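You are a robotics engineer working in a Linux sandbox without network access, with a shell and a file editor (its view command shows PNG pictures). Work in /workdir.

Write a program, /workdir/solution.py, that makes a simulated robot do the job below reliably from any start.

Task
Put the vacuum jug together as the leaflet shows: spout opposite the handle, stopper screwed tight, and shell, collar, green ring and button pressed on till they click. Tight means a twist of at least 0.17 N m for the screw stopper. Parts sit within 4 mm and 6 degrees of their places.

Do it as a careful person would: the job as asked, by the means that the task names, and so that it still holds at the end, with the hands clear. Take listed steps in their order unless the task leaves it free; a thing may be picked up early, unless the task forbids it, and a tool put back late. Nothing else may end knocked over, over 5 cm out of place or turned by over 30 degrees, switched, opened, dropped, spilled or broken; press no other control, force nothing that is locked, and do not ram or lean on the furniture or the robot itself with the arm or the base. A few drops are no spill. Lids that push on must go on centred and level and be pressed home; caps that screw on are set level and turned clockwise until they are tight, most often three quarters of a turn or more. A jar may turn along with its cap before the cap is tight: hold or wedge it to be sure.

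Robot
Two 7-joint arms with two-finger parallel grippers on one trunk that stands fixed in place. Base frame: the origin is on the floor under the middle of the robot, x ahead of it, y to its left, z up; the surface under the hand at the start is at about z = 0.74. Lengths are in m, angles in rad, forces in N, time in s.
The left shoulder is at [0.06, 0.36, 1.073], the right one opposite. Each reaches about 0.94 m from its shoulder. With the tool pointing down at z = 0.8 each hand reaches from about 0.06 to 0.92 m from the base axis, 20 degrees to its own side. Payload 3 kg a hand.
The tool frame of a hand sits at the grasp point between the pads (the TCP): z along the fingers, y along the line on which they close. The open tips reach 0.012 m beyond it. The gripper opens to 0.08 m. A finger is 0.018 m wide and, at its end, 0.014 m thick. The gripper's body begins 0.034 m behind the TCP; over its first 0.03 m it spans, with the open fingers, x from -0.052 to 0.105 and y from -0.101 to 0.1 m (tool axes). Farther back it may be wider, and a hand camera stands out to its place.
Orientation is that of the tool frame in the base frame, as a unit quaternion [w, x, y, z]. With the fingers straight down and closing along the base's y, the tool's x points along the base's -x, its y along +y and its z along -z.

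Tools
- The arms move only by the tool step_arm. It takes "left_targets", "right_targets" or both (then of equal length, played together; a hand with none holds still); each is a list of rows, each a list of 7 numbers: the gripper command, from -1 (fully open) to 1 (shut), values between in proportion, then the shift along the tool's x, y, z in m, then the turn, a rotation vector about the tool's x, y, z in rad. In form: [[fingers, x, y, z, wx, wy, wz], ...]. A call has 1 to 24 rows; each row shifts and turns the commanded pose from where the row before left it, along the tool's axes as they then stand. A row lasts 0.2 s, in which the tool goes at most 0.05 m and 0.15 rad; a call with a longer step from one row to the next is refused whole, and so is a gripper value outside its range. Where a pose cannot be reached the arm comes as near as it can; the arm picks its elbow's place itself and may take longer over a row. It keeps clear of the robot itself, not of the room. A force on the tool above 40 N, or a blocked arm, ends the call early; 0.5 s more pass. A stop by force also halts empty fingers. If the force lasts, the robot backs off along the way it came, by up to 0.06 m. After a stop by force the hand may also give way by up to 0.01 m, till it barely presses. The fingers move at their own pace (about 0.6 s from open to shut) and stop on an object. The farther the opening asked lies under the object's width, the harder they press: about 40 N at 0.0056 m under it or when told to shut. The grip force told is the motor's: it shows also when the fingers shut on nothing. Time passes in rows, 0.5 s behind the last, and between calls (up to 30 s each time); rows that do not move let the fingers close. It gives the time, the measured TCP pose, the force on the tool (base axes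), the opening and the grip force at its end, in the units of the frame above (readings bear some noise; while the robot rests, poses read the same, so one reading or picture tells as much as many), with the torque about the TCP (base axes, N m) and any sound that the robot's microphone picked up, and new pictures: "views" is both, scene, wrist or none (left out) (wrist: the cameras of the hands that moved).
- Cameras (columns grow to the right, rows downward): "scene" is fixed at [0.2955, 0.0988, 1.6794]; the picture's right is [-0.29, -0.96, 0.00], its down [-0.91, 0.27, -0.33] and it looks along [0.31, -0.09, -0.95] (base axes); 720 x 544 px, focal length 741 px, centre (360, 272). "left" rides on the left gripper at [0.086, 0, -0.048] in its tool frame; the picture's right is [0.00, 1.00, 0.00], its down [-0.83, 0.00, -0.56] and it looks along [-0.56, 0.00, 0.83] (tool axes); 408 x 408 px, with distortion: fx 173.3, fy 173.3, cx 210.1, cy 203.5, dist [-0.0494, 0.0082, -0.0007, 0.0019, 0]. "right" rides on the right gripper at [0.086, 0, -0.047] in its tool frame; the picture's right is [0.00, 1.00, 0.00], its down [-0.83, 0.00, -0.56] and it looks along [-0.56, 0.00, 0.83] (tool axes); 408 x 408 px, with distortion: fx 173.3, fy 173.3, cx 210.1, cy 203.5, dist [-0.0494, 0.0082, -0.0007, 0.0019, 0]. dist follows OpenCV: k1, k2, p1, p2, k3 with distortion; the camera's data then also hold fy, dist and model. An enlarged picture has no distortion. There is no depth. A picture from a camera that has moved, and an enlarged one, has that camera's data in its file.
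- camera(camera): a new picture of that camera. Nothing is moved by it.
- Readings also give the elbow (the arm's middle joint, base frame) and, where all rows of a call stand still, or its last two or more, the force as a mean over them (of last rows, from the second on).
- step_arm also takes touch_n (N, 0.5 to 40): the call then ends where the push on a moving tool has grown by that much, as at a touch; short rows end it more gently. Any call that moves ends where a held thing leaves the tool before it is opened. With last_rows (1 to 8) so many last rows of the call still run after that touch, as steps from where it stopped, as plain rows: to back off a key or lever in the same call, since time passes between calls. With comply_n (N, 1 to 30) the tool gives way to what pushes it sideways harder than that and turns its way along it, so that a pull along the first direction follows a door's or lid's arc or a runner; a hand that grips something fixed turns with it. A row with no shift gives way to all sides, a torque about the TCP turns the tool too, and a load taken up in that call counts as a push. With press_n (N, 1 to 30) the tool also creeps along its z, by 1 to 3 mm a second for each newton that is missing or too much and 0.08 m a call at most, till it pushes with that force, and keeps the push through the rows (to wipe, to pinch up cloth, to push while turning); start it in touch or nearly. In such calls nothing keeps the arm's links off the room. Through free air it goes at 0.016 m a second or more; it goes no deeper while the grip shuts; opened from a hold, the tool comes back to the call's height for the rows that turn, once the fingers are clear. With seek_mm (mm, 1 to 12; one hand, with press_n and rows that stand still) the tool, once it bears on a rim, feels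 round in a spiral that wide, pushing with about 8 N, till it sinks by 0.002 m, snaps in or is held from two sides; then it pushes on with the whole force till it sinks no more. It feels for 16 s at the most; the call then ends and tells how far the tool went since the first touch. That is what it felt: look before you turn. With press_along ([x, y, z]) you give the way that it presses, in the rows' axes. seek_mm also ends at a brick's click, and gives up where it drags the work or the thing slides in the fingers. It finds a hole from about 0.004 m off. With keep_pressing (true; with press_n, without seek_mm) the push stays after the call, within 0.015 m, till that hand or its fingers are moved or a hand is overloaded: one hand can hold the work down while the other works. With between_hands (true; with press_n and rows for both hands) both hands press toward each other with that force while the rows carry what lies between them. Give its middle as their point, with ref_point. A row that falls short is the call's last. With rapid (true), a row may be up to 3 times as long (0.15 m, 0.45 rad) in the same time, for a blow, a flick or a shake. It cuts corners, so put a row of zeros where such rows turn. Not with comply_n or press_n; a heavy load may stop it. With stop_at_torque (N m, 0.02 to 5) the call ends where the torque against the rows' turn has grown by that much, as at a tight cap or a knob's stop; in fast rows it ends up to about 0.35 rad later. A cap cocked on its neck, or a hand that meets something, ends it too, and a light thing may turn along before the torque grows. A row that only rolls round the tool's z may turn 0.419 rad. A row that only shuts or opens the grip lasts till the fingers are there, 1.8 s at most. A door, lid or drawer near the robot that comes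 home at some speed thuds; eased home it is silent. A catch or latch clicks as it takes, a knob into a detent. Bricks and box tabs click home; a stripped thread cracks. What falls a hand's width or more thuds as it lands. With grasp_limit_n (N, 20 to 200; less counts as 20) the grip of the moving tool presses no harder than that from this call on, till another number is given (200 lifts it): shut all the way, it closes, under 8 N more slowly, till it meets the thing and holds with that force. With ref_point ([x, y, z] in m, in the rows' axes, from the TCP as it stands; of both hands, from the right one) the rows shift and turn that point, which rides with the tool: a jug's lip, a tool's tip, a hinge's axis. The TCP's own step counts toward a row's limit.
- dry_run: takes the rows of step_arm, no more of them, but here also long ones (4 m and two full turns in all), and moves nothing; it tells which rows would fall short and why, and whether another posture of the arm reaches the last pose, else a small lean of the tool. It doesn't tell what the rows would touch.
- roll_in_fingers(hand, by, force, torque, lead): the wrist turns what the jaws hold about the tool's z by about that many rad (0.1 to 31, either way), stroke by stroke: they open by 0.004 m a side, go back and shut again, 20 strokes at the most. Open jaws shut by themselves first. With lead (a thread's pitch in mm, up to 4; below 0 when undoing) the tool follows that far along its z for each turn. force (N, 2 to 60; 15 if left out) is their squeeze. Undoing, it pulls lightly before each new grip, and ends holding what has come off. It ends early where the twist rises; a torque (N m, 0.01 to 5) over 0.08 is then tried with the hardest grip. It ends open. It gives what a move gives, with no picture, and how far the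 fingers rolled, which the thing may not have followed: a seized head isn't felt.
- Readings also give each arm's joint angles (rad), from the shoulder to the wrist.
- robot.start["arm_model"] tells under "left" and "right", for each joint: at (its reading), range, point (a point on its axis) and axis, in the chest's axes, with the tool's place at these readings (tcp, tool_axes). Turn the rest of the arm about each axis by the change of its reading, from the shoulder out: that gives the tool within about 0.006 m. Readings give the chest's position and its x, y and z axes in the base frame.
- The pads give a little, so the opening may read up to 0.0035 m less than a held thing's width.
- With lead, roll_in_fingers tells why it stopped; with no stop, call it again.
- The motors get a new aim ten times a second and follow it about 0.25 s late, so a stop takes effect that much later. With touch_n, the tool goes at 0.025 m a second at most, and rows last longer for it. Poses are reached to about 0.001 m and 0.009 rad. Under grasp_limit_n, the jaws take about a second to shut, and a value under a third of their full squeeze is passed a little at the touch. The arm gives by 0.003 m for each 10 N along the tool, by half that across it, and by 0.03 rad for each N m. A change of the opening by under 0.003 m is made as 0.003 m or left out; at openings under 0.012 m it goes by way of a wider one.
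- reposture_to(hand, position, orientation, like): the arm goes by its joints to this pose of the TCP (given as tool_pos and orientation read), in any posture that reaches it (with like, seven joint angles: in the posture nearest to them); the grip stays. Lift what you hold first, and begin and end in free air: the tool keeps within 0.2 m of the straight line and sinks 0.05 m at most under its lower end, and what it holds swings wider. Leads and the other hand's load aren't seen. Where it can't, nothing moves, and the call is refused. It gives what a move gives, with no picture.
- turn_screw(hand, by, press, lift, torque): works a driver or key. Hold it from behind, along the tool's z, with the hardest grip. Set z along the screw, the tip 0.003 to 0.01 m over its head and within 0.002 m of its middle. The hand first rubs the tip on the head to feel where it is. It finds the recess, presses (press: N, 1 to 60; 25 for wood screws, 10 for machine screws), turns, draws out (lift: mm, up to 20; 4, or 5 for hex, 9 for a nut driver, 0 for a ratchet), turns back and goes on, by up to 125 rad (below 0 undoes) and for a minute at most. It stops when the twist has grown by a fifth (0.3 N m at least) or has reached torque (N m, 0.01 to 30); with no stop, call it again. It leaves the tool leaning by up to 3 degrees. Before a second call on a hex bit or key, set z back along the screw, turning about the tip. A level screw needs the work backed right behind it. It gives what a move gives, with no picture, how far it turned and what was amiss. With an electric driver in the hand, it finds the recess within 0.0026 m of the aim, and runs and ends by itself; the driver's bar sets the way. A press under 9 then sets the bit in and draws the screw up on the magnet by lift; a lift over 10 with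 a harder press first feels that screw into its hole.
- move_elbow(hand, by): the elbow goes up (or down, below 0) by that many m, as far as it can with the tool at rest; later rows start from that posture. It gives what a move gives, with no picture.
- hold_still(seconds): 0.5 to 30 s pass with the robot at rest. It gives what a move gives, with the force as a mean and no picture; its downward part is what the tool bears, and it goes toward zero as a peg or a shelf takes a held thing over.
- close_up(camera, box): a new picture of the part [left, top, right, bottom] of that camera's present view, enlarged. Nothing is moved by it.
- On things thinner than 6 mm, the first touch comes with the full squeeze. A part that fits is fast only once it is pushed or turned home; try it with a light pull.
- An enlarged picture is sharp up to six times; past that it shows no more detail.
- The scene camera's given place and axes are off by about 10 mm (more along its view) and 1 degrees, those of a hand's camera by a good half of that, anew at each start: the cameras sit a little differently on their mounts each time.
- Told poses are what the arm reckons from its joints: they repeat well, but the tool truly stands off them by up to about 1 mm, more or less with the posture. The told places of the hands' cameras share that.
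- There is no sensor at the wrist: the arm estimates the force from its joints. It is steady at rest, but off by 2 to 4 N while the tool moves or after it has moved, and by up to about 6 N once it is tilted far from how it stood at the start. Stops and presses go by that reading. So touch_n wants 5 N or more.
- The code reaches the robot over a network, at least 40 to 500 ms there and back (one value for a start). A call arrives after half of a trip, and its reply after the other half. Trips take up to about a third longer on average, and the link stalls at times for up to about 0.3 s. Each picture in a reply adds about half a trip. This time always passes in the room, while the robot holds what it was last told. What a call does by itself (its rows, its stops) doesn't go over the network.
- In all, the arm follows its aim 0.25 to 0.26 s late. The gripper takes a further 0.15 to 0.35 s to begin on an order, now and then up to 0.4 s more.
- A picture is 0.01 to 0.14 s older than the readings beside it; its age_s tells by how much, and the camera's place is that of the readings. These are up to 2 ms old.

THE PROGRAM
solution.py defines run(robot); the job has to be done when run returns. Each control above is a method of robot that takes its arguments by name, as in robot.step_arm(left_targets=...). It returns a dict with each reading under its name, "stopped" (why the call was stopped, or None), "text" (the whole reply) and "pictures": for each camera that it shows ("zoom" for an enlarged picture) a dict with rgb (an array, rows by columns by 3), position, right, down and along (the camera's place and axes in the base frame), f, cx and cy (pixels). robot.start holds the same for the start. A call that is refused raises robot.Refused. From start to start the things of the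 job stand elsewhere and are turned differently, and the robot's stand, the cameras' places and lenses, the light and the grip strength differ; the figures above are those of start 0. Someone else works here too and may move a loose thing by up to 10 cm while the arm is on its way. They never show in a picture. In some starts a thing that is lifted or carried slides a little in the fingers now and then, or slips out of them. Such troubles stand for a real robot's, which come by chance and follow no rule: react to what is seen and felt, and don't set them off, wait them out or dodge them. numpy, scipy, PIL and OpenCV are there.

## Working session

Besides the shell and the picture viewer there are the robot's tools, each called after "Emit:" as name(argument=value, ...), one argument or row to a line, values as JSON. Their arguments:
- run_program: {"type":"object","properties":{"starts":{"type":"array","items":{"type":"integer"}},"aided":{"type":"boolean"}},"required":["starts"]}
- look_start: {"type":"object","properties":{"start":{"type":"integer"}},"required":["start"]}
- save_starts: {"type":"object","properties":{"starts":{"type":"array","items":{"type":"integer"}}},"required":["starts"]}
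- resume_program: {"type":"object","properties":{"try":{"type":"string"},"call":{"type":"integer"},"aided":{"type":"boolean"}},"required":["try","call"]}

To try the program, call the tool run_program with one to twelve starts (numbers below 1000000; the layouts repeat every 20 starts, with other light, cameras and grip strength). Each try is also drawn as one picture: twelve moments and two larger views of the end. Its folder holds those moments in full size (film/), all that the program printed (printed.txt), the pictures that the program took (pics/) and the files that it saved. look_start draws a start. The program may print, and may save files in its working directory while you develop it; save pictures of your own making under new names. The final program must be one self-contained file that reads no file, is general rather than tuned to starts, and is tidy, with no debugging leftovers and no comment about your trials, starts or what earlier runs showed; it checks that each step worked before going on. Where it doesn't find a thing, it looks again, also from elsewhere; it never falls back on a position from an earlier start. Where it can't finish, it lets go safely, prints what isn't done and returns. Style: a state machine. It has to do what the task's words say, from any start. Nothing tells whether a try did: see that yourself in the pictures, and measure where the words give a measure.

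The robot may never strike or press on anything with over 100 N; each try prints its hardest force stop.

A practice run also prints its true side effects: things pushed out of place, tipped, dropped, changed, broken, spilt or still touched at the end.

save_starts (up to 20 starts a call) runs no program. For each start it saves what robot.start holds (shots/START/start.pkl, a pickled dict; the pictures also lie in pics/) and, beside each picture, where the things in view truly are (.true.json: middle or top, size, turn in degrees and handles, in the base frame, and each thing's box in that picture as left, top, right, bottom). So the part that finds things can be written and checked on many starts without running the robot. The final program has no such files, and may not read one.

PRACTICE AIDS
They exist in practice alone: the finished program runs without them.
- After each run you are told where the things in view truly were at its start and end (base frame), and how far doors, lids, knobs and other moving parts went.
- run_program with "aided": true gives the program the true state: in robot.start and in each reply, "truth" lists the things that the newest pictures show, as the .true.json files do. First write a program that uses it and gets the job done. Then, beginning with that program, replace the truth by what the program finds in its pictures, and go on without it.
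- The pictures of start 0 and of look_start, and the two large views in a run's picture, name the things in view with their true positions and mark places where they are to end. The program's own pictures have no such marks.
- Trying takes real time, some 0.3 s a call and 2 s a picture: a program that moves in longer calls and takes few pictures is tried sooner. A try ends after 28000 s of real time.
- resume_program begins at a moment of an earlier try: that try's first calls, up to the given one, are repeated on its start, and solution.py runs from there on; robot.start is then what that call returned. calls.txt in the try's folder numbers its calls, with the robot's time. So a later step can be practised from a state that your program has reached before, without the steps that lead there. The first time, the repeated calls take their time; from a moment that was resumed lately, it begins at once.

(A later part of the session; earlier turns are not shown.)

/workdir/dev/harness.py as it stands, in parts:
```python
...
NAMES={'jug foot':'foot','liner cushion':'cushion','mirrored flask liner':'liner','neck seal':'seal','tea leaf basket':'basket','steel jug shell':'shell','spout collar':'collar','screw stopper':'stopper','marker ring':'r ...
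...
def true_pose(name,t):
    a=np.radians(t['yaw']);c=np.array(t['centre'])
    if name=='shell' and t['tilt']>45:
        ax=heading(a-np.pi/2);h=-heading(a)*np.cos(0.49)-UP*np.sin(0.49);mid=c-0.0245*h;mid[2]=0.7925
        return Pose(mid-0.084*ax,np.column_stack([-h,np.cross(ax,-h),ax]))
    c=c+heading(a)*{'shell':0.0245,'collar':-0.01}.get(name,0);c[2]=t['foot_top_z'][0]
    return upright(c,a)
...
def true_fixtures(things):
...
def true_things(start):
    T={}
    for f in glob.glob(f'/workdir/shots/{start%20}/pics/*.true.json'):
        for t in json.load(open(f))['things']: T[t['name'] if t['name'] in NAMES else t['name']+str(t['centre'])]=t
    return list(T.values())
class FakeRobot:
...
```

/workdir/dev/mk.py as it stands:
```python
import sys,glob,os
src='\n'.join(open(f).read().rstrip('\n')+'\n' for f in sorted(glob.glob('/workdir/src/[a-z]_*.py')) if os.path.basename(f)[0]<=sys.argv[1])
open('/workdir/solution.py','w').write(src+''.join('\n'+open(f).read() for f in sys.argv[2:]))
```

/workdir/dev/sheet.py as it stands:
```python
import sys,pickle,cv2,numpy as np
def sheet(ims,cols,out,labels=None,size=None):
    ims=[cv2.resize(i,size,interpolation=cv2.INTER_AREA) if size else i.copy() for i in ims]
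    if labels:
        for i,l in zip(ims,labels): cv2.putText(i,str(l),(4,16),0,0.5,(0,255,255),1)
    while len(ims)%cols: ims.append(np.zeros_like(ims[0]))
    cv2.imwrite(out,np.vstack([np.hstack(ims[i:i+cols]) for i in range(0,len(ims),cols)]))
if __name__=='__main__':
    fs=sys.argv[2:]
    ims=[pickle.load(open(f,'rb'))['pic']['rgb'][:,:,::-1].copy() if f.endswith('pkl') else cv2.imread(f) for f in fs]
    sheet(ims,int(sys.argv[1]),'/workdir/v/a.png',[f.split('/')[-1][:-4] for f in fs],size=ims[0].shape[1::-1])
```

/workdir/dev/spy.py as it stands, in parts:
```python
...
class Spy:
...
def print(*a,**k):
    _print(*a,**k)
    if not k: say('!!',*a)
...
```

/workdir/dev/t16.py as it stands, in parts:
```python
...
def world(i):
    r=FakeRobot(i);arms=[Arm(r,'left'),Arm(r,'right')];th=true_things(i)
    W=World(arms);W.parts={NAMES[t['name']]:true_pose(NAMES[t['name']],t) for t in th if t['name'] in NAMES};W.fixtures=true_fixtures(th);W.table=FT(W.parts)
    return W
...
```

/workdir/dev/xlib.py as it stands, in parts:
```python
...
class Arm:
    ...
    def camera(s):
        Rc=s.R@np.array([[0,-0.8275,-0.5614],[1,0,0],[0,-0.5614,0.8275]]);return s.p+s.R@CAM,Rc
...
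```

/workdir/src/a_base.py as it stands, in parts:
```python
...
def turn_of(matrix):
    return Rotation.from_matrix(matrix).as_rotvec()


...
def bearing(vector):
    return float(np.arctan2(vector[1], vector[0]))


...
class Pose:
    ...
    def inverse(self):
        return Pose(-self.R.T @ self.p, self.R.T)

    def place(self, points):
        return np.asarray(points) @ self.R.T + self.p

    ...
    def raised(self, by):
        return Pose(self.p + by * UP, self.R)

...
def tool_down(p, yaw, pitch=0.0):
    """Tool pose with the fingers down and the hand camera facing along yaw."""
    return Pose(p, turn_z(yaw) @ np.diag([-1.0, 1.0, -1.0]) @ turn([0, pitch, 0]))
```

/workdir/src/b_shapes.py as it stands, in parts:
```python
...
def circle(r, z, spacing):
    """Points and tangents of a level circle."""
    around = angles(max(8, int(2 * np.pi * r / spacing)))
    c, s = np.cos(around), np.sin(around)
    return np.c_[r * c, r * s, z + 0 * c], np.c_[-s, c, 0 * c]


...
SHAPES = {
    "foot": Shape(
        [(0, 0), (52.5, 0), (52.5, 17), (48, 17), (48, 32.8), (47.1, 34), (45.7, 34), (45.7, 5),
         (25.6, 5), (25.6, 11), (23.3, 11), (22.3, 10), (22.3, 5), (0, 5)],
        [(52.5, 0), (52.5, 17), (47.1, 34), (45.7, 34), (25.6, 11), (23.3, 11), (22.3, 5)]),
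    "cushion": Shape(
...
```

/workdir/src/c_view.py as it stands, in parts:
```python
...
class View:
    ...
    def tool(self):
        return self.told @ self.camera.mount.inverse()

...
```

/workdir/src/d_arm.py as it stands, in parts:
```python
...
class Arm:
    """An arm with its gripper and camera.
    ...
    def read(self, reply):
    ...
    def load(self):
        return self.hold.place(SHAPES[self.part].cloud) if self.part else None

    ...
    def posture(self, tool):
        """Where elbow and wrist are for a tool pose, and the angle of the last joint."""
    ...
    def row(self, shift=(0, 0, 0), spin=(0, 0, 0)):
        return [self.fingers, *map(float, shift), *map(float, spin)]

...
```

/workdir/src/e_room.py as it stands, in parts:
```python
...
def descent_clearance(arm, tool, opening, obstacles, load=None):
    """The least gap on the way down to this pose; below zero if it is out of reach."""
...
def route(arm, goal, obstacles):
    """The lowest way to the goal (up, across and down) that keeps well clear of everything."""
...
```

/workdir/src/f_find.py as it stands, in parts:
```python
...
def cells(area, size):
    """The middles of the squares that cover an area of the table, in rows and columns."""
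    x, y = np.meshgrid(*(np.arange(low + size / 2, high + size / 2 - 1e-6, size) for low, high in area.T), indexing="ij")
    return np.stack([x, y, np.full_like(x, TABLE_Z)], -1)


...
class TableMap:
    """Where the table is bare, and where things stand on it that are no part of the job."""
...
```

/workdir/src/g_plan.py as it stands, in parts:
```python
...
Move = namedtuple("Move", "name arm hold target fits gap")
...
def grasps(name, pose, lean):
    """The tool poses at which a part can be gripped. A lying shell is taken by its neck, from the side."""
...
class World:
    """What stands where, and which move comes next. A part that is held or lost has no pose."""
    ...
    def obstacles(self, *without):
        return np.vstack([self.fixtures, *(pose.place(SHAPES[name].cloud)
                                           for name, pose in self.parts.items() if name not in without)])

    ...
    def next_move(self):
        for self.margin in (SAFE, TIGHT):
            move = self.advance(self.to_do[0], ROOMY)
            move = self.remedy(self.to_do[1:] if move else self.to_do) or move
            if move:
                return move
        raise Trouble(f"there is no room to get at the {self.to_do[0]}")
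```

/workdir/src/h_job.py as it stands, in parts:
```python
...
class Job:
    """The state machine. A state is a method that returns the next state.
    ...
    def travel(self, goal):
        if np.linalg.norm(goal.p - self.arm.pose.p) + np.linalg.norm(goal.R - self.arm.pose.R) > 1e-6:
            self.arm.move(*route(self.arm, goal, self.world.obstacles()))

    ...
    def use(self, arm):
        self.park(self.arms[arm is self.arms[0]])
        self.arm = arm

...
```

View /workdir/runs/033_start63/film.png

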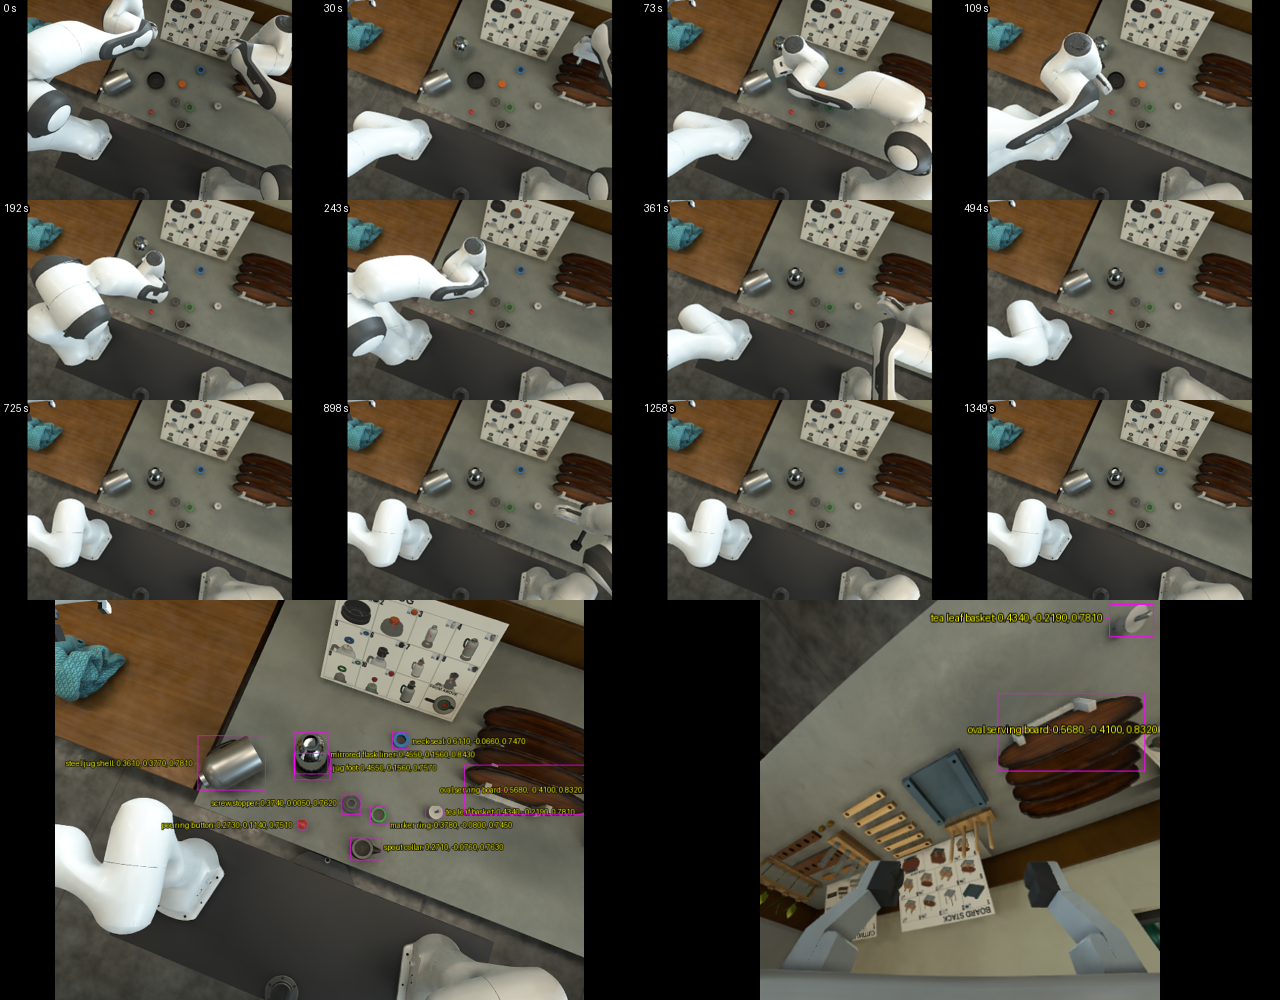

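```bash
cd /workdir && cat > dev/load.py <<'EOF'

# ---------------------------------------------------------------- dev loader
def load_job(r,path):
    d=pickle.load(open(path,'rb'));P=lambda x:Pose(*x)
    st=r.start
    if not st.get('pictures') or set(st['pictures'])<{'left','right'} or 'left' not in st['pictures'] or 'right' not in st['pictures']:
        pics={k:r.camera(camera=k)['pictures'][k] for k in('left','right')}
        o=r.hold_still(seconds=.5);o['pictures']=pics;r.start=o
    j=Job(r);w=j.world
    w.parts={k:P(p) for k,p in d['parts'].items()};w.fitted=d['fitted'];w.fixtures=d['fixtures']
    w.table=TableMap.__new__(TableMap);w.table.__dict__.update(d['table']);w.table.cells=cells(TableMap.AREA,TableMap.CELL)
    for a,(fix,mount,f,bias,part,hold) in zip(j.arms,d['arms']):
        a.camera.fix,a.camera.mount,a.camera.calibrated,a.fingers,a.bias,a.part,a.hold=P(fix),P(mount),True,f,bias,part,P(hold);a.read(r.start)
    j.arm=j.arms[d['arm']];m=d['move']
    j.move=m and Move(m[0],j.arms[m[1]],P(m[2]),P(m[3]),m[4],m[5]);j.unchecked=d['unchecked']
    for k,v in d.get('extra',{}).items(): setattr(j,k,v)
    return j
EOF
cat > dev/x1.py <<'EOF'
def run(robot):
    r=Spy(robot);j=load_job(r,'/workdir/runs/033_start63/state_114.pkl')
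    m=j.world.next_move();arm=m.arm;j.use(arm)
    pose=j.world.parts['shell'];tool=pose@m.hold.inverse()
    print(tool.p,tool.axis,tool.R[:,0],arm.posture(tool),arm.pose.p)
    way=route(arm,tool.raised(.14),j.world.obstacles())+[tool]
    way=way[:1]+way[1:-3:3]+way[-3:]
    rows=[];last=arm.pose
    for p in way:
        rows.append(arm.row((p.p-last.p)@last.R,turn_of(last.R.T@p.R)));last=p
    print([p.p.round(2).tolist() for p in way])
    o=robot.dry_run(right_targets=rows);print(o['text']);print({k:v for k,v in o.items() if k!='text'})
    j.arm=j.arms[0];j.travel(tool_down([0.1,0.85,1.2],1.4))
    o=robot.dry_run(right_targets=rows);print(o['text'])
EOF
python3 dev/mk.py h dev/spy.py dev/load.py dev/x1.py
```

```text
(no output)
```

Emit:
resume_program(
  try="033_start63",
  call=114,
)

```text
start 63: the program ran to its end; ended at 269 s after 7 calls; force stops 0; side effects: none; picture: runs/034_start63/film.png
truly, at the start (base frame, m): jug foot middle [0.455, 0.156, 0.757], turned -115.0 degrees; liner cushion middle [0.491, 0.006, 0.748], turned -145.0 degrees; mirrored flask liner middle [0.592, 0.299, 0.822], turned -88.0 degrees; neck seal middle [0.611, -0.066, 0.747], turned -136.0 degrees; tea leaf basket middle [0.434, -0.219, 0.781], turned 3.0 degrees; steel jug shell middle [0.361, 0.377, 0.781], turned -129.0 degrees; spout collar middle [0.271, -0.076, 0.763], turned -78.0 degrees; screw stopper middle [0.374, 0.005, 0.762], turned 119.0 degrees; marker ring middle [0.378, -0.08, 0.745], turned -55.0 degrees; pouring button middle [0.273, 0.114, 0.751], turned 122.0 degrees; oval serving board middle [0.626, -0.41, 0.832], turned -90.0 degrees; oval serving board middle [0.568, -0.41, 0.832], turned -90.0 degrees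; oval serving board middle [0.684, -0.41, 0.832], turned -90.0 degrees; oval serving board middle [0.742, -0.41, 0.832], turned -90.0 degrees; board holder middle [0.654, -0.41, 0.777], turned -90.0 degrees; jug leaflet middle [0.813, 0.021, 0.873], turned -89.0 degrees
truly, at the end (base frame, m): jug foot middle [0.455, 0.156, 0.757], turned -115.0 degrees; mirrored flask liner middle [0.455, 0.156, 0.843], turned -108.0 degrees; neck seal middle [0.611, -0.066, 0.747], turned -136.0 degrees; tea leaf basket middle [0.434, -0.219, 0.781], turned 3.0 degrees; steel jug shell middle [0.361, 0.377, 0.781], turned -129.0 degrees; spout collar middle [0.271, -0.076, 0.763], turned -78.0 degrees; screw stopper middle [0.374, 0.005, 0.762], turned 119.0 degrees; marker ring middle [0.378, -0.08, 0.745], turned -55.0 degrees; pouring button middle [0.273, 0.114, 0.751], turned 122.0 degrees; oval serving board middle [0.568, -0.41, 0.832], turned -90.0 degrees; oval serving board middle [0.626, -0.41, 0.832], turned -90.0 degrees
[0.28 0.41 0.79] [ 0.66 -0.01 -0.75] [ 0.5  -0.73  0.46] (array([ 0.1 , -0.04,  1.09]), array([0.15, 0.33, 0.96]), np.float64(-0.6052646929031849)) [ 0.45 -0.6   1.2 ]
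[[0.45, -0.6, 1.2], [0.44, -0.56, 1.19], [0.42, -0.45, 1.16], [0.41, -0.34, 1.13], [0.39, -0.23, 1.1], [0.37, -0.11, 1.07], [0.35, 0.0, 1.04], [0.33, 0.11, 1.01], [0.31, 0.23, 0.98], [0.29, 0.34, 0.95], [0.28, 0.41, 0.93], [0.28, 0.41, 0.93], [0.28, 0.41, 0.79]]
right hand would fall short: row 10, 11, 12, 13 (row 10: the arm would meet the other arm; short by 0.059 m and 0.157 rad; no clear posture reaches the last pose from here; it does with the tool turned by [0.297, 0.349, 0.244] rad about the base axes)
{'stopped': None, 'right hand would fall short': 'row 10, 11, 12, 13 (row 10: the arm would meet the other arm; short by 0.059 m and 0.157 rad; no clear posture reaches the last pose from here; it does with the tool turned by [0.297, 0.349, 0.244] rad about the base axes)', 'pictures': {}}
right hand would fall short: row 10, 11, 12, 13 (row 10: the arm would meet the other arm; short by 0.088 m and 0.244 rad; no clear posture reaches the last pose from here; it does with the tool turned by [0.297, 0.349, 0.244] rad about the base axes)
```

```bash
cd /workdir && sed -i 's#033_start63/state_114#033_start68/state_111#' dev/x1.py && python3 dev/mk.py h dev/spy.py dev/load.py dev/x1.py; ls runs/033_start68/*.pkl | head -8
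```

```text
runs/033_start68/state_056.pkl
runs/033_start68/state_067.pkl
runs/033_start68/state_083.pkl
runs/033_start68/state_093.pkl
runs/033_start68/state_111.pkl
runs/033_start68/state_134.pkl
runs/033_start68/state_158.pkl
runs/033_start68/state_182.pkl
```

Emit:
resume_program(
  try="033_start68",
  call=111,
)

```text
start 68: the program ran to its end; ended at 220 s after 7 calls; force stops 0; side effects: none; picture: runs/035_start68/film.png
truly, at the start (base frame, m): jug foot middle [0.579, 0.048, 0.757], turned 173.0 degrees; liner cushion middle [0.498, -0.193, 0.748], turned 66.0 degrees; mirrored flask liner middle [0.654, 0.284, 0.822], turned 95.0 degrees; neck seal middle [0.531, -0.069, 0.747], turned 39.0 degrees; tea leaf basket middle [0.376, -0.241, 0.781], turned -76.0 degrees; steel jug shell middle [0.387, 0.301, 0.781], turned -81.0 degrees; spout collar middle [0.395, -0.062, 0.763], turned -29.0 degrees; screw stopper middle [0.569, 0.183, 0.762], turned -82.0 degrees; marker ring middle [0.649, -0.131, 0.745], turned -4.0 degrees; pouring button middle [0.309, -0.067, 0.751], turned 24.0 degrees; oval serving board middle [0.618, -0.46, 0.832], turned -90.0 degrees; oval serving board middle [0.676, -0.46, 0.832], turned -90.0 degrees; oval serving board middle [0.734, -0.46, 0.832], turned -90.0 degrees; board holder middle [0.704, -0.46, 0.777], turned -90.0 degrees; oval serving board middle [0.792, -0.46, 0.832], turned -90.0 degrees; jug leaflet middle [0.842, -0.066, 0.873], turned -85.0 degrees
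truly, at the end (base frame, m): jug foot middle [0.579, 0.048, 0.757], turned 173.0 degrees; mirrored flask liner middle [0.578, 0.049, 0.843], turned 75.0 degrees; neck seal middle [0.531, -0.069, 0.747], turned 39.0 degrees; tea leaf basket middle [0.376, -0.241, 0.781], turned -76.0 degrees; steel jug shell middle [0.387, 0.301, 0.781], turned -81.0 degrees; spout collar middle [0.395, -0.062, 0.763], turned -29.0 degrees; screw stopper middle [0.569, 0.183, 0.762], turned -82.0 degrees; marker ring middle [0.649, -0.131, 0.745], turned -4.0 degrees; pouring button middle [0.309, -0.067, 0.751], turned 24.0 degrees; oval serving board middle [0.618, -0.46, 0.832], turned -90.0 degrees
[0.31 0.27 0.79] [ 0.71  0.11 -0.7 ] [0.69 0.11 0.72] (array([ 0.13, -0.09,  1.25]), array([0.2 , 0.17, 0.97]), np.float64(-1.1008318416903358)) [ 0.45 -0.6   1.2 ]
[[0.45, -0.6, 1.2], [0.45, -0.57, 1.19], [0.43, -0.49, 1.16], [0.42, -0.4, 1.14], [0.4, -0.31, 1.11], [0.39, -0.23, 1.08], [0.38, -0.14, 1.06], [0.36, -0.05, 1.03], [0.35, 0.04, 1.0], [0.33, 0.12, 0.98], [0.32, 0.21, 0.95], [0.31, 0.27, 0.93], [0.31, 0.27, 0.93], [0.31, 0.27, 0.79]]
right hand would fall short: row 11, 12, 13, 14 (row 11: the arm would meet the robot's body; short by 0.032 m and 0.14 rad; another posture of the arm reaches the last pose)
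{'stopped': None, 'right hand would fall short': "row 11, 12, 13, 14 (row 11: the arm would meet the robot's body; short by 0.032 m and 0.14 rad; another posture of the arm reaches the last pose)", 'pictures': {}}
right hand would fall short: row 12, 13, 14 (row 12: the arm would meet the other arm; short by 0.055 m and 0.227 rad; another posture of the arm reaches the last pose)
```

View /workdir/runs/033_start72/film.png

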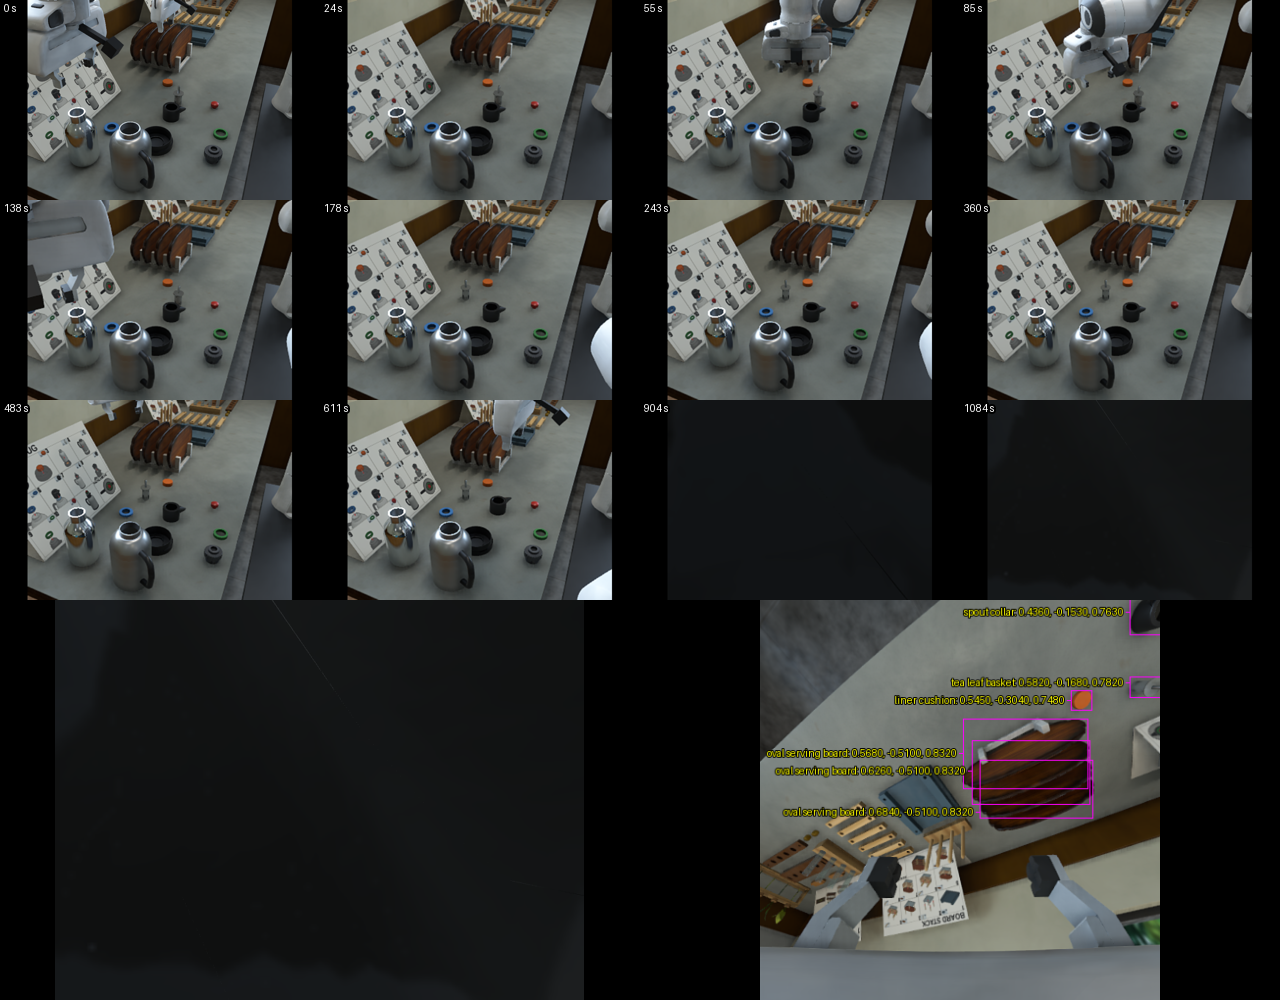

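```bash
cd /workdir && cat dev/harness.py; cat > dev/st.py <<'EOF'
from harness import *
import pickle
def load_world(path,i=0):
    d=pickle.load(open(path,'rb'));P=lambda x:Pose(*x)
    r=FakeRobot(i);arms=[Arm(r,'left'),Arm(r,'right')];w=World(arms)
    w.parts={k:P(p) for k,p in d['parts'].items()};w.fitted=d['fitted'];w.fixtures=d['fixtures']
    w.table=TableMap.__new__(TableMap);w.table.__dict__.update(d['table']);w.table.cells=cells(TableMap.AREA,TableMap.CELL)
    return w
def plot(w,i=None,name='v/a.png',S=800):
    im=np.full((int(1.45*S),int(1.0*S),3),255,np.uint8);px=lambda p:(int((p[0]-.1)*S),int((.6-p[1])*S))
    for c,r in zip(w.table.cells.reshape(-1,3)[::1],w.table.room.ravel()):
        if r<=0: cv2.circle(im,px(c),2,(225,225,225),-1)
    for p in w.fixtures: cv2.circle(im,px(p),2,(0,0,255),-1)
    for k,p in w.parts.items():
        for q in p.place(SHAPES[k].cloud): cv2.circle(im,px(q),1,(0,0,0),-1)
    if i is not None:
        for p in true_fixtures(true_things(i)): cv2.circle(im,px(p),1,(0,160,0),-1)
    cv2.imwrite(name,cv2.rotate(im,cv2.ROTATE_90_COUNTERCLOCKWISE))
EOF
cat > dev/x2.py <<'EOF'
from st import *
w=load_world('/workdir/runs/033_start72/state_376.pkl');plot(w,12)
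pose=w.parts['cushion'];ob=w.obstacles('cushion')
for lean in (0,-.25,-.4,-.5,.25,.4):
    for arm in w.arms:
        g=[descent_clearance(arm,t,.055,ob) for t in grasps('cushion',pose,lean)]
        print(lean,arm.side,np.round(np.array(g)*1e3).clip(-9).astype(int))
print([ (t['name'],t['centre'],t['size']) for t in true_things(12) if 'board' in t['name']])
EOF
cd dev && python3 x2.py
```

```text
import sys,glob,pickle,json,os,time,re
import numpy as np,cv2
np.set_printoptions(suppress=True,precision=3,linewidth=170)
def source(upto='z'):
    return '\n'.join(open(f).read().rstrip('\n')+'\n' for f in sorted(glob.glob('/workdir/src/[a-z]_*.py')) if os.path.basename(f)[0]<=upto)
exec(compile(source(),'solution.py','exec'))
from sheet import sheet
NAMES={'jug foot':'foot','liner cushion':'cushion','mirrored flask liner':'liner','neck seal':'seal','tea leaf basket':'basket','steel jug shell':'shell','spout collar':'collar','screw stopper':'stopper','marker ring':'ring','pouring button':'button'}
LONG={v:k for k,v in NAMES.items()}
class Cam:
    def __init__(s,m=np.zeros(6),hand='left'):
        s.fix=Pose(m[:3],turn(m[3:6]))
        s.mount=Pose([0.0856,0,-0.0483] if hand=='left' else [0.0853,0,-0.0463],np.array([[0,-0.8272,-0.5619],[1,0,0],[0,-0.5619,0.8272]]))
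def true_pose(name,t):
    a=np.radians(t['yaw']);c=np.array(t['centre'])
    if name=='shell' and t['tilt']>45:
        ax=heading(a-np.pi/2);h=-heading(a)*np.cos(0.49)-UP*np.sin(0.49);mid=c-0.0245*h;mid[2]=0.7925
        return Pose(mid-0.084*ax,np.column_stack([-h,np.cross(ax,-h),ax]))
    c=c+heading(a)*{'shell':0.0245,'collar':-0.01}.get(name,0);c[2]=t['foot_top_z'][0]
    return upright(c,a)
def overlay(view,shape,pose,img=None,col=(0,255,255),k=2,apart=5):
    if img is None: img=cv2.resize(view.rgb[:,:,::-1],None,fx=k,fy=k,interpolation=cv2.INTER_CUBIC)
    _,px,_,_=view.edges_of(shape,pose,apart)
    for u,c in zip(px,view.clear[view.index(px)]):
        q=np.round((u+0.5)*k-0.5).astype(int)
        if 0<=q[0]<img.shape[1] and 0<=q[1]<img.shape[0]: img[q[1]:q[1]+2,q[0]:q[0]+2]=col if c else (255,0,255)
    return img
def box_cloud(pose,size,sp=0.012):
    ax=[np.linspace(-s/2,s/2,int(s/sp)+2) for s in size];g=np.stack(np.meshgrid(*ax,indexing='ij'),-1).reshape(-1,3)
    return pose.place(g[(np.abs(g)>np.array(size)/2-1e-6).any(1)&(g[:,2]>-size[2]/2+1e-6)])
def true_fixtures(things):
    out=[]
    for t in things:
        if t['name']=='jug leaflet':
            a=np.radians(t['yaw']);w=heading(a);b=heading(a+np.pi/2);c=np.array(t['centre']);c[2]=0.74;f=c-0.097*b
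            out.append(np.array([f+u*w+v*(0.134*b+0.265*UP) for u in np.linspace(-.21,.21,36) for v in np.linspace(0,1,25)]))
        elif 'board' in t['name']:
            c=np.array(t['centre']);c[2]=0.825
            out.append(box_cloud(upright(c),(0.09,0.32,0.17),0.015))
    return np.vstack(out) if out else np.zeros((0,3))
def true_things(start):
    T={}
    for f in glob.glob(f'/workdir/shots/{start%20}/pics/*.true.json'):
        for t in json.load(open(f))['things']: T[t['name'] if t['name'] in NAMES else t['name']+str(t['centre'])]=t
    return list(T.values())
class FakeRobot:
    def __init__(s,i): s.start=pickle.load(open(f'/workdir/shots/{i}/start.pkl','rb'))
class LogCam:
    def __init__(s,e): s.fix=Pose(*e['fix']);s.mount=Pose(*e['mount'])
def logview(e,cam=None): return View(e['pic'],cam or LogCam(e),e['opening'])
def loadlog(run): return pickle.load(open(glob.glob(f'/workdir/runs/{run}*/log.pkl')[0],'rb'))
SETS=[20,21,23,25,27,29,32,33,34,39]
def loadsurvey(n):
    S=pickle.load(open(f'/workdir/runs/010_start{n}/survey.pkl','rb'));cams={h:Cam(hand=h) for h in('left','right')}
    th=true_things(n);th+= [t for t in (S['truth'].values() if isinstance(S['truth'],dict) else S['truth'])]
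    return [View(p,cams[h],0.08) for h,p in S['views']],{NAMES[t['name']]:true_pose(NAMES[t['name']],t) for t in th if t['name'] in NAMES},th
def cheat_calibrate(V,P):
    for cam in {v.camera for v in V}:
        for reach in (0.02,0.005):
            obs=[]
            for v in V:
                if v.camera is not cam: continue
                for n in ('foot','cushion','seal','collar','stopper'):
                    if not v.clear[v.index(v.project(P[n].p))]: continue
                    p,q=fit([v],SHAPES[n],home_in([v],SHAPES[n],P[n],[reach,reach,0]),doubt(.003,0))
                    if q>0.3: obs.append((v,P[n].place(SHAPES[n].middle),v.project(p.place(SHAPES[n].middle))))
            x=least_squares(lambda x:np.r_[x/0.02,np.concatenate([v.project(X,v.told@Pose(x[:3],turn(x[3:])))-u for v,X,u in obs])*3],np.zeros(6),loss='soft_l1',x_scale=MM).x
            cam.fix=Pose(x[:3],turn(x[3:]))
0 left [-9 -9 -9 -9 -9 -9 -9 -9 -9 -9 -9 -9 -9 -9 -9 -9 -9 -9 -9 -9 -9 -9 -9 -9 -9 -9 -9 -9 -9 -9 -9 -9 -9 -9 -9 -9]
0 right [-4 -4 -4 -4 -4 -4 -4 -4 -4 -4 -4 -4 -4 -4 -4 -4 -4 -4 -4 -4 -4 -9 -9 -9 -9 -9 -4 -4 -4 -4 -4 -4 -4 -4 -4 -4]
-0.25 left [-9 -9 -9 -9 -9 -9 -9 -9 -9 -9 -9 -9 -9 -9 -9 -9 -9 -9 -9 -9 -9 -9 -9 -9 -9 -9 -9  0  0  0  0  0  0  0  0 -9]
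-0.25 right [ 0  0  0  0  0 -2 -7 -9 -9 -9 -9 -9 -9 -9 -9 -9 -9 -9 -8 -2  0  0 -9 -9 -9 -9 -9 -9 -9  0  0  0  0  0  0  0]
-0.4 left [ 0 -9 -9 -9 -9 -9 -9 -9 -9 -9 -9 -9 -9 -9 -9 -9 -9 -9 -9 -9 -9 -9 -9 -9 -9  0  0  0  0  0  0  0  0  0  0  0]
-0.4 right [ 0  0  0  0  0 -4 -9 -9 -9 -9 -9 -9 -9 -9 -9 -9 -9 -9 -9 -4  0  0 -9 -9 -9 -9 -9 -9 -9 -9 -9  0  0  0  0  0]
-0.5 left [ 0 -9 -9 -9 -9 -9 -9 -9 -9 -9 -9 -9 -9 -9 -9 -9 -9 -9 -9 -9 -9 -9 -9 -9 -9  0  0  0  1  1  1  0  1  0  0  0]
-0.5 right [-9  0  0  0  0  0 -9 -9 -9 -9 -9 -9 -9 -9 -9 -9 -9 -9 -9 -7  0  0 -9 -9 -9 -9 -9 -9 -9 -9 -9 -9 -9 -9 -9 -9]
0.25 left [-9 -9 -9 -9 -9 -9 -9 -9 -9 -9 -9  0  0  0  0  0  0 -9 -9 -9 -9 -9 -9 -9 -9 -9 -9 -9 -9 -9 -9 -9 -9 -9 -9 -9]
0.25 right [-8 -2  0  0  0  0  0  0  0  0  0  0  0  0  0  0  0  0  0  0 -9 -9 -9 -9 -7 -9 -9 -9 -9 -9 -9 -9 -9 -9 -9 -9]
0.4 left [-9 -9 -9 -9 -9 -9 -9 -9 -9 -9 -9 -9  0  0  0  0  0  0  0 -9 -9 -9 -9 -9 -9 -9 -9 -9 -9 -9 -9 -9 -9 -9 -9 -9]
0.4 right [-9 -4  0  0  0  0  0  0  0  0  0  0  0  0  0  0  0  0  0 -9 -9 -9  0 -4 -9 -9 -9 -9 -9 -9 -9 -9 -9 -9 -9 -9]
[('oval serving board', [0.568, -0.51, 0.832], [0.32, 0.154, 0.018]), ('oval serving board', [0.626, -0.51, 0.832], [0.32, 0.154, 0.018]), ('oval serving board', [0.684, -0.51, 0.832], [0.32, 0.154, 0.018]), ('oval serving board', [0.742, -0.51, 0.832], [0.32, 0.154, 0.018]), ('board holder', [0.654, -0.51, 0.777], [0.188, 0.236, 0.075])]
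```

View /workdir/dev/v/a.png

```text
The path /workdir/dev/v/a.png does not exist. Please provide a valid path.
```

```bash
cd /workdir && ls -la dev/v v 2>&1 | head; cat dev/lv.py
```

```text
ls: cannot access 'dev/v': No such file or directory
v:
total 13096
drwxr-xr-x  2 agent agent    4096 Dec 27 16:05 .
drwxr-xr-x 10 agent agent    4096 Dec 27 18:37 ..
-rw-r--r--  1 agent agent 1929127 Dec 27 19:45 a.png
-rw-r--r--  1 agent agent 2353401 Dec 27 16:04 g0.png
-rw-r--r--  1 agent agent 2324717 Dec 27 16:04 g1.png
-rw-r--r--  1 agent agent 2339203 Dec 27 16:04 g2.png
-rw-r--r--  1 agent agent 2276995 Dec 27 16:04 g3.png
# usage: lv.py RUN idx...   shows logged views with model overlays
import sys;sys.path.insert(0,'/workdir/dev')
from harness import *
def views(run): return pickle.load(open(glob.glob(f'/workdir/runs/{run}*/views.pkl')[0],'rb'))
def getview(e):
    p=dict(e['pic']);p['rgb']=cv2.imdecode(p['rgb'],1);return View(p,LogCam(e),e['opening'])
def draw(e,size=500,over=True):
    v=getview(e);k=size/v.rgb.shape[0];img=cv2.resize(v.rgb[:,:,::-1],None,fx=k,fy=k,interpolation=cv2.INTER_CUBIC)
    if over and 'name' in e: overlay(v,SHAPES[e['name']],Pose(*e['pose']),img,k=k,apart=12)
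    return img
if __name__=='__main__':
    V=views(sys.argv[1]);ims=[]
    for a in sys.argv[2:]:
        i=int(a.rstrip('n'));im=draw(V[i],420,not a.endswith('n'));cv2.putText(im,'v%d c%d'%(i,V[i]['call']),(4,16),0,.55,(0,255,0),1);ims.append(im)
    n=min(4,len(ims))
    while len(ims)%n: ims.append(0*ims[0])
    cv2.imwrite('/workdir/v/a.png',np.vstack([np.hstack(ims[i:i+n]) for i in range(0,len(ims),n)]))
```

```bash
cd /workdir && sed -i "s#name='v/a.png'#name='/workdir/v/a.png'#" dev/st.py && cd dev && python3 x2.py >/dev/null
```

```text
(no output)
```

View /workdir/v/a.png

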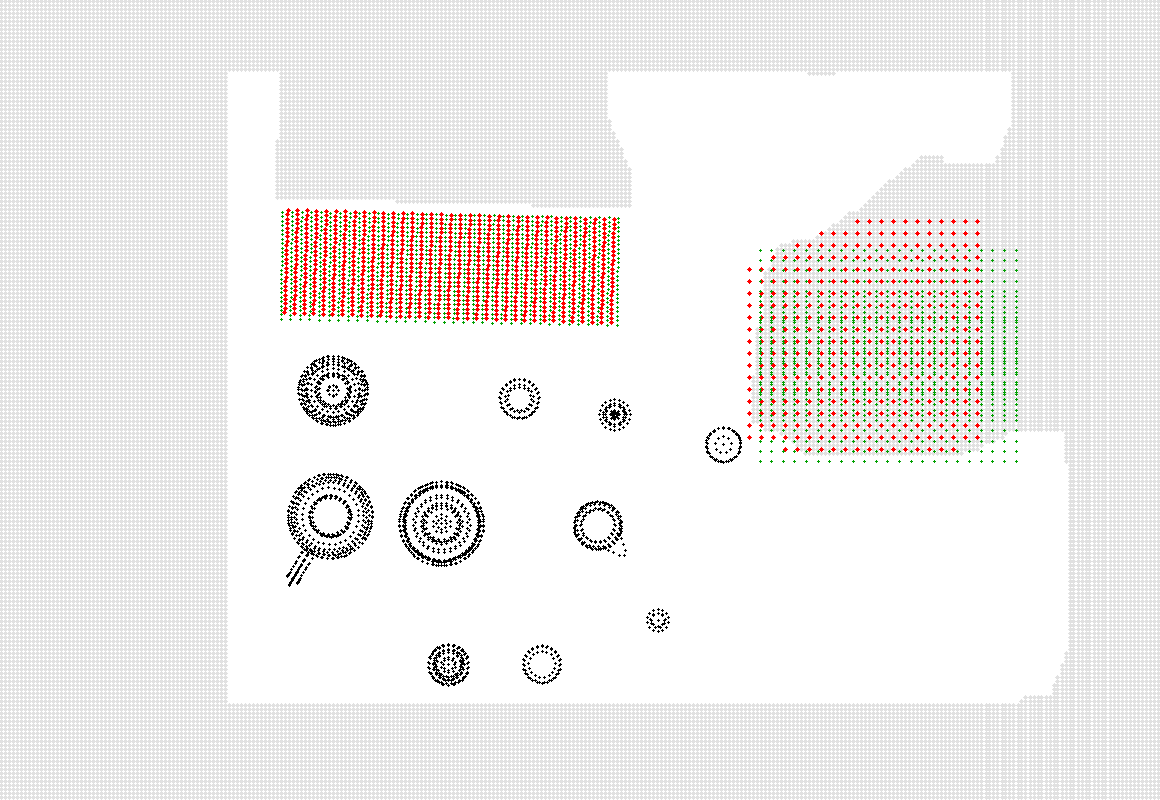

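```bash
cd /workdir/dev && cat > x3.py <<'EOF'
from harness import *
for i in range(20):
    th=true_things(i);P={NAMES[t['name']]:true_pose(NAMES[t['name']],t) for t in th if t['name'] in NAMES}
    s=P['shell'];m=s.place(SHAPES['shell'].middle)
    B=[t['centre'] for t in th if 'serving' in t['name']];H=[t['centre'] for t in th if 'holder' in t['name']]
    L=[t for t in th if 'leaflet' in t['name']];lf=true_fixtures(L)
    out=''
    if H:
        x0=H[0][0]-.086-.009;y0=H[0][1]+.16
        d={k:np.hypot(max(x0-p.p[0],0),max(p.p[1]-y0,0))-SHAPES[k].radius for k,p in P.items()};k=min(d,key=d.get);out='boards x%.3f y%.3f %s %.0f'%(x0,y0,k,d[k]*1e3)
    d={k:cKDTree(lf[:,:2]).query(p.place(SHAPES[k].cloud)[:,:2])[0].min() for k,p in P.items()};k=min(d,key=d.get)
    dd=min((cKDTree(a.place(SHAPES[ka].cloud)[:,:2]).query(b.place(SHAPES[kb].cloud)[:,:2])[0].min(),ka,kb) for (ka,a),(kb,b) in itertools.combinations(P.items(),2))
    print(i,'shell',m[:2].round(2),'%4.0f'%np.degrees(bearing(s.axis)) if s.tilt>1 else '  up','foot',P['foot'].p[:2].round(2),'liner',P['liner'].p[:2].round(2),out,'| leaf %s %.0f'%(k,d[k]*1e3),'| %.0f %s %s'%(dd[0]*1e3,dd[1][:4],dd[2][:4]))
A=[{NAMES[t['name']]:t['centre'][:2] for t in true_things(i) if t['name'] in NAMES} for i in range(20)]
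for k in A[0]: a=np.array([x[k] for x in A if k in x]);print(k,a.min(0),a.max(0))
EOF
python3 x3.py
```

```text
0 shell [0.55 0.21]  174 foot [0.63 0.02] liner [0.71 0.22]  | leaf basket 54 | 25 bask butt
1 shell [0.38 0.18]  -18 foot [ 0.32 -0.06] liner [0.6  0.24] boards x0.559 y-0.350 button 53 | leaf liner 61 | 40 seal coll
2 shell [0.35 0.26] -118 foot [0.51 0.07] liner [0.64 0.28] boards x0.609 y-0.300 basket 139 | leaf seal 61 | 40 cush line
3 shell [0.35 0.36]  141 foot [0.46 0.16] liner [0.59 0.3 ] boards x0.559 y-0.250 basket 110 | leaf seal 82 | 36 stop ring
4 shell [0.41 0.25]   71 foot [ 0.58 -0.01] liner [0.66 0.28] boards x0.609 y-0.300 ring 104 | leaf liner 52 | 9 shel coll
5 shell [0.35 0.25]   18 foot [0.49 0.09] liner [0.52 0.24] boards x0.559 y-0.300 stopper 110 | leaf cushion 61 | 28 seal butt
6 shell [0.47 0.24]   71 foot [0.61 0.05] liner [0.65 0.24] boards x0.709 y-0.300 basket 106 | leaf cushion 40 | 34 bask butt
7 shell [0.47 0.09]   96 foot [ 0.54 -0.08] liner [0.7  0.12]  | leaf foot inf | 38 foot coll
8 shell [0.39 0.28] -171 foot [0.58 0.05] liner [0.65 0.28] boards x0.609 y-0.300 cushion 133 | leaf ring 78 | 34 coll butt
9 shell [0.48 0.32]   85 foot [0.52 0.15] liner [0.65 0.26] boards x0.659 y-0.250 cushion 143 | leaf liner 76 | 32 bask stop
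10 shell [0.4  0.17]  -14 foot [ 0.55 -0.09] liner [0.56 0.14] boards x0.609 y-0.400 button 132 | leaf foot inf | 41 seal stop
11 shell [0.3  0.14]   64 foot [0.46 0.01] liner [0.56 0.18] boards x0.559 y-0.350 button 68 | leaf ring 63 | 39 cush bask
12 shell [0.46 0.19]   up foot [0.44 0.05] liner [0.61 0.18] boards x0.559 y-0.350 cushion 26 | leaf liner 46 | 34 bask coll
13 shell [0.46 0.29]  -64 foot [ 0.54 -0.1 ] liner [0.66 0.14] boards x0.659 y-0.300 cushion 82 | leaf button 80 | 39 foot ring
14 shell [0.33 0.2 ]  -77 foot [0.47 0.01] liner [0.56 0.19] boards x0.559 y-0.400 stopper 159 | leaf button 92 | 32 bask ring
15 shell [0.41 0.26]  -58 foot [0.61 0.13] liner [0.62 0.28]  | leaf cushion 59 | 36 shel stop
16 shell [0.44 0.29] -173 foot [0.56 0.07] liner [0.61 0.23] boards x0.609 y-0.300 collar 45 | leaf collar 44 | 33 line shel
17 shell [0.47 0.26]   80 foot [0.67 0.15] liner [0.67 0.31] boards x0.659 y-0.250 ring 78 | leaf foot inf | 50 shel butt
18 shell [0.33 0.21]   84 foot [ 0.46 -0.02] liner [0.5  0.18] boards x0.559 y-0.400 seal 91 | leaf liner 161 | 33 cush bask
19 shell [0.37 0.21]   81 foot [0.32 0.01] liner [0.47 0.04] boards x0.559 y-0.350 basket 94 | leaf seal 35 | 34 coll ring
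foot [ 0.324 -0.097] [0.667 0.156]
cushion [ 0.33  -0.304] [0.751 0.192]
liner [0.466 0.038] [0.714 0.306]
seal [ 0.338 -0.286] [0.657 0.09 ]
basket [ 0.356 -0.281] [0.727 0.042]
shell [0.312 0.096] [0.553 0.377]
collar [ 0.271 -0.232] [0.617 0.11 ]
stopper [ 0.269 -0.309] [0.596 0.183]
ring [ 0.27  -0.419] [0.716 0.104]
button [ 0.252 -0.29 ] [0.732 0.134]
```

```bash
cd /workdir && awk '/^pick .* button/{f=1} f' runs/033_start71/log.txt | cut -c1-220 | head -75; sed -n 412,431p runs/033_start71/calls.txt | tr '\n' ';'
```

```text
pick c403 t631 button right fits gap 14 lean 0.00
   measure button [ 0.1 -0.   0.6] z0.6 tilt 0.000 q 0.98 0.98 0.90 0.98 0.90 v128
   descend 34.7 short -0.1 F-0.4
   hold [ 0.  -0.1 -0.3] [  0.3 -13.3   0. ] w26.4 q 0.63 v129
carry c412 t646
aim c412 t646 button right fits gap 30 lean 0.02
   measure stopper None q 0.73 0.73 0.45 0.53 0.30 v131
!! aim: the jug is no longer where it was
recover c417 t655
seek_jug c418 t657
carry c428 t672
aim c428 t672 button right fits gap 30 lean 0.02
      # 429 ['heard: thud, thud', 'stopped in row 7 (right hand): the held thing left the tool'] z346.9 F-1.4 w0.0
!! aim: the button has left the fingers
recover c429 t676
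survey c431 t678
locate c448 t709
    foot[464  10] cush[464  10] line[464  10] shel[464  10] seal[464  10] coll[464  10] bask[464  10] stop[464  10] ring[464  10] butt[247 226]
choose c448 t709
pick c448 t709 button right fits gap 30 lean 0.00
   measure button [-0.8 -1.9 -6. ] z-6.0 tilt 0.000 q 0.97 0.97 0.66 0.97 0.77 v145
   descend 35.3 short 0.1 F0.0
!! pick: the fingers have missed the button
recover c457 t734
survey c460 t738
locate c477 t767
    foot[464  10] cush[464  10] line[464  10] shel[464  10] seal[464  10] coll[464  10] bask[464  10] stop[464  10] ring[464  10] butt[246 222]
choose c477 t767
pick c477 t767 button right fits gap 30 lean 0.00
   measure button None q 0.97 0.97 0.37 0.97 0.01 v155
!! pick: the button is no longer where it was
recover c483 t787
survey c486 t792
locate c503 t820
    foot[464  10] cush[464  10] line[464  10] shel[464  10] seal[464  10] coll[464  10] bask[464  10] stop[464  10] ring[464  10] butt[241 134]
choose c503 t820
pick c503 t820 button right fits gap 30 lean 0.00
   measure button [ 1.1  0.8 -5.6] z-5.6 tilt 0.000 q 0.97 0.97 0.68 0.97 0.77 v165
   descend 35.4 short 0.3 F-1.8
   hold [-0.  -0.   1.7] [-0.1  2.2 -0. ] w16.5 q 0.74 v166
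carry c514 t848
aim c514 t848 button right fits gap 30 lean 0.00
   measure stopper [0.4 1.7 0.5] z198.5 tilt 0.000 q 0.58 0.58 0.47 0.63 0.52 v168
insert c518 t853
   hold [ 0.  -0.2  0.1] [ 6.9  3.8 -0. ] w16.5 q 0.73 v169
   lined [ 0.2 -0.1  0.5] [-0.4  4.2]
      # 521 touch z268.0 F-0.7 w16.5
      # 522 touch z268.0 F-1.2 w16.5
   descend 20.9 short 11.6 F-1.2
press c522 t860
   push 11 dz 0.0 1 F1.4
      # 538 touch z276.2 F0.7 w0.0
   descend 60.0 short 24.7 F0.7
   push 14 dz 0.1 1 F6.0
inspect c553 t893
   measure button [-1.7 -0.5  0.2] z236.2 tilt 0.003 q 0.78 0.78 0.58 0.77 0.93 v171
choose c557 t896
pick c557 t896 button left fits gap 30 lean 0.00
   measure button [-1.9  1.   0.1] z236.2 tilt 0.000 q 0.96 0.97 0.57 0.96 0.77 v173
   descend 35.5 short 0.1 F-0.9
   hold [ 0.   0.3 -0.2] [ 0.2 -5.1 -0. ] w26.4 q 0.70 v174
carry c567 t918
aim c567 t918 button left fits gap 30 lean 0.00
   measure stopper [-2.9  0.7  1. ] z199.0 tilt 0.000 q 0.47 0.46 0.46 0.64 0.52 v176
insert c571 t922
   hold [0.  0.  2.3] [ 1.3 -1.3 -0. ] w26.1 q 0.67 v177
   hold [-0. -0.  0.] [ 0.9 -1.1 -0. ] w26.1 q 0.66 v178
   hold [-0. -0. -0.] [ 0.1 -1.1  0. ] w26.1 q 0.68 v179
   hold [-0.  0.  0.] [0.1 0.2 0. ] w26.1 q 0.66 v180
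   lined [-0.1  0.2 -0.1] [-2.3  0.4]
      # 580 touch z262.9 F-0.9 w26.1
      # 581 touch z262.9 F-0.7 w26.1
   descend 15.0 short 6.5 F-0.7
press c581 t933
   push 11 dz -0.8 1 F1.6
412 646.2 s close_up;413 652.0 s step_arm;414 653.1 s step_arm;415 653.2 s close_up;416 655.3 s step_arm;417 655.5 s close_up;418 657.0 s step_arm;419 658.6 s step_arm;420 661.3 s step_arm;421 661.5 s camera;422 663.0 s step_arm;423 665.3 s step_arm;424 665.4 s camera;425 668.8 s step_arm;426 668.9 s camera;427 671.7 s step_arm;428 671.8 s camera;429 675.9 s step_arm;430 677.2 s step_arm;431 678.4 s step_arm;
```

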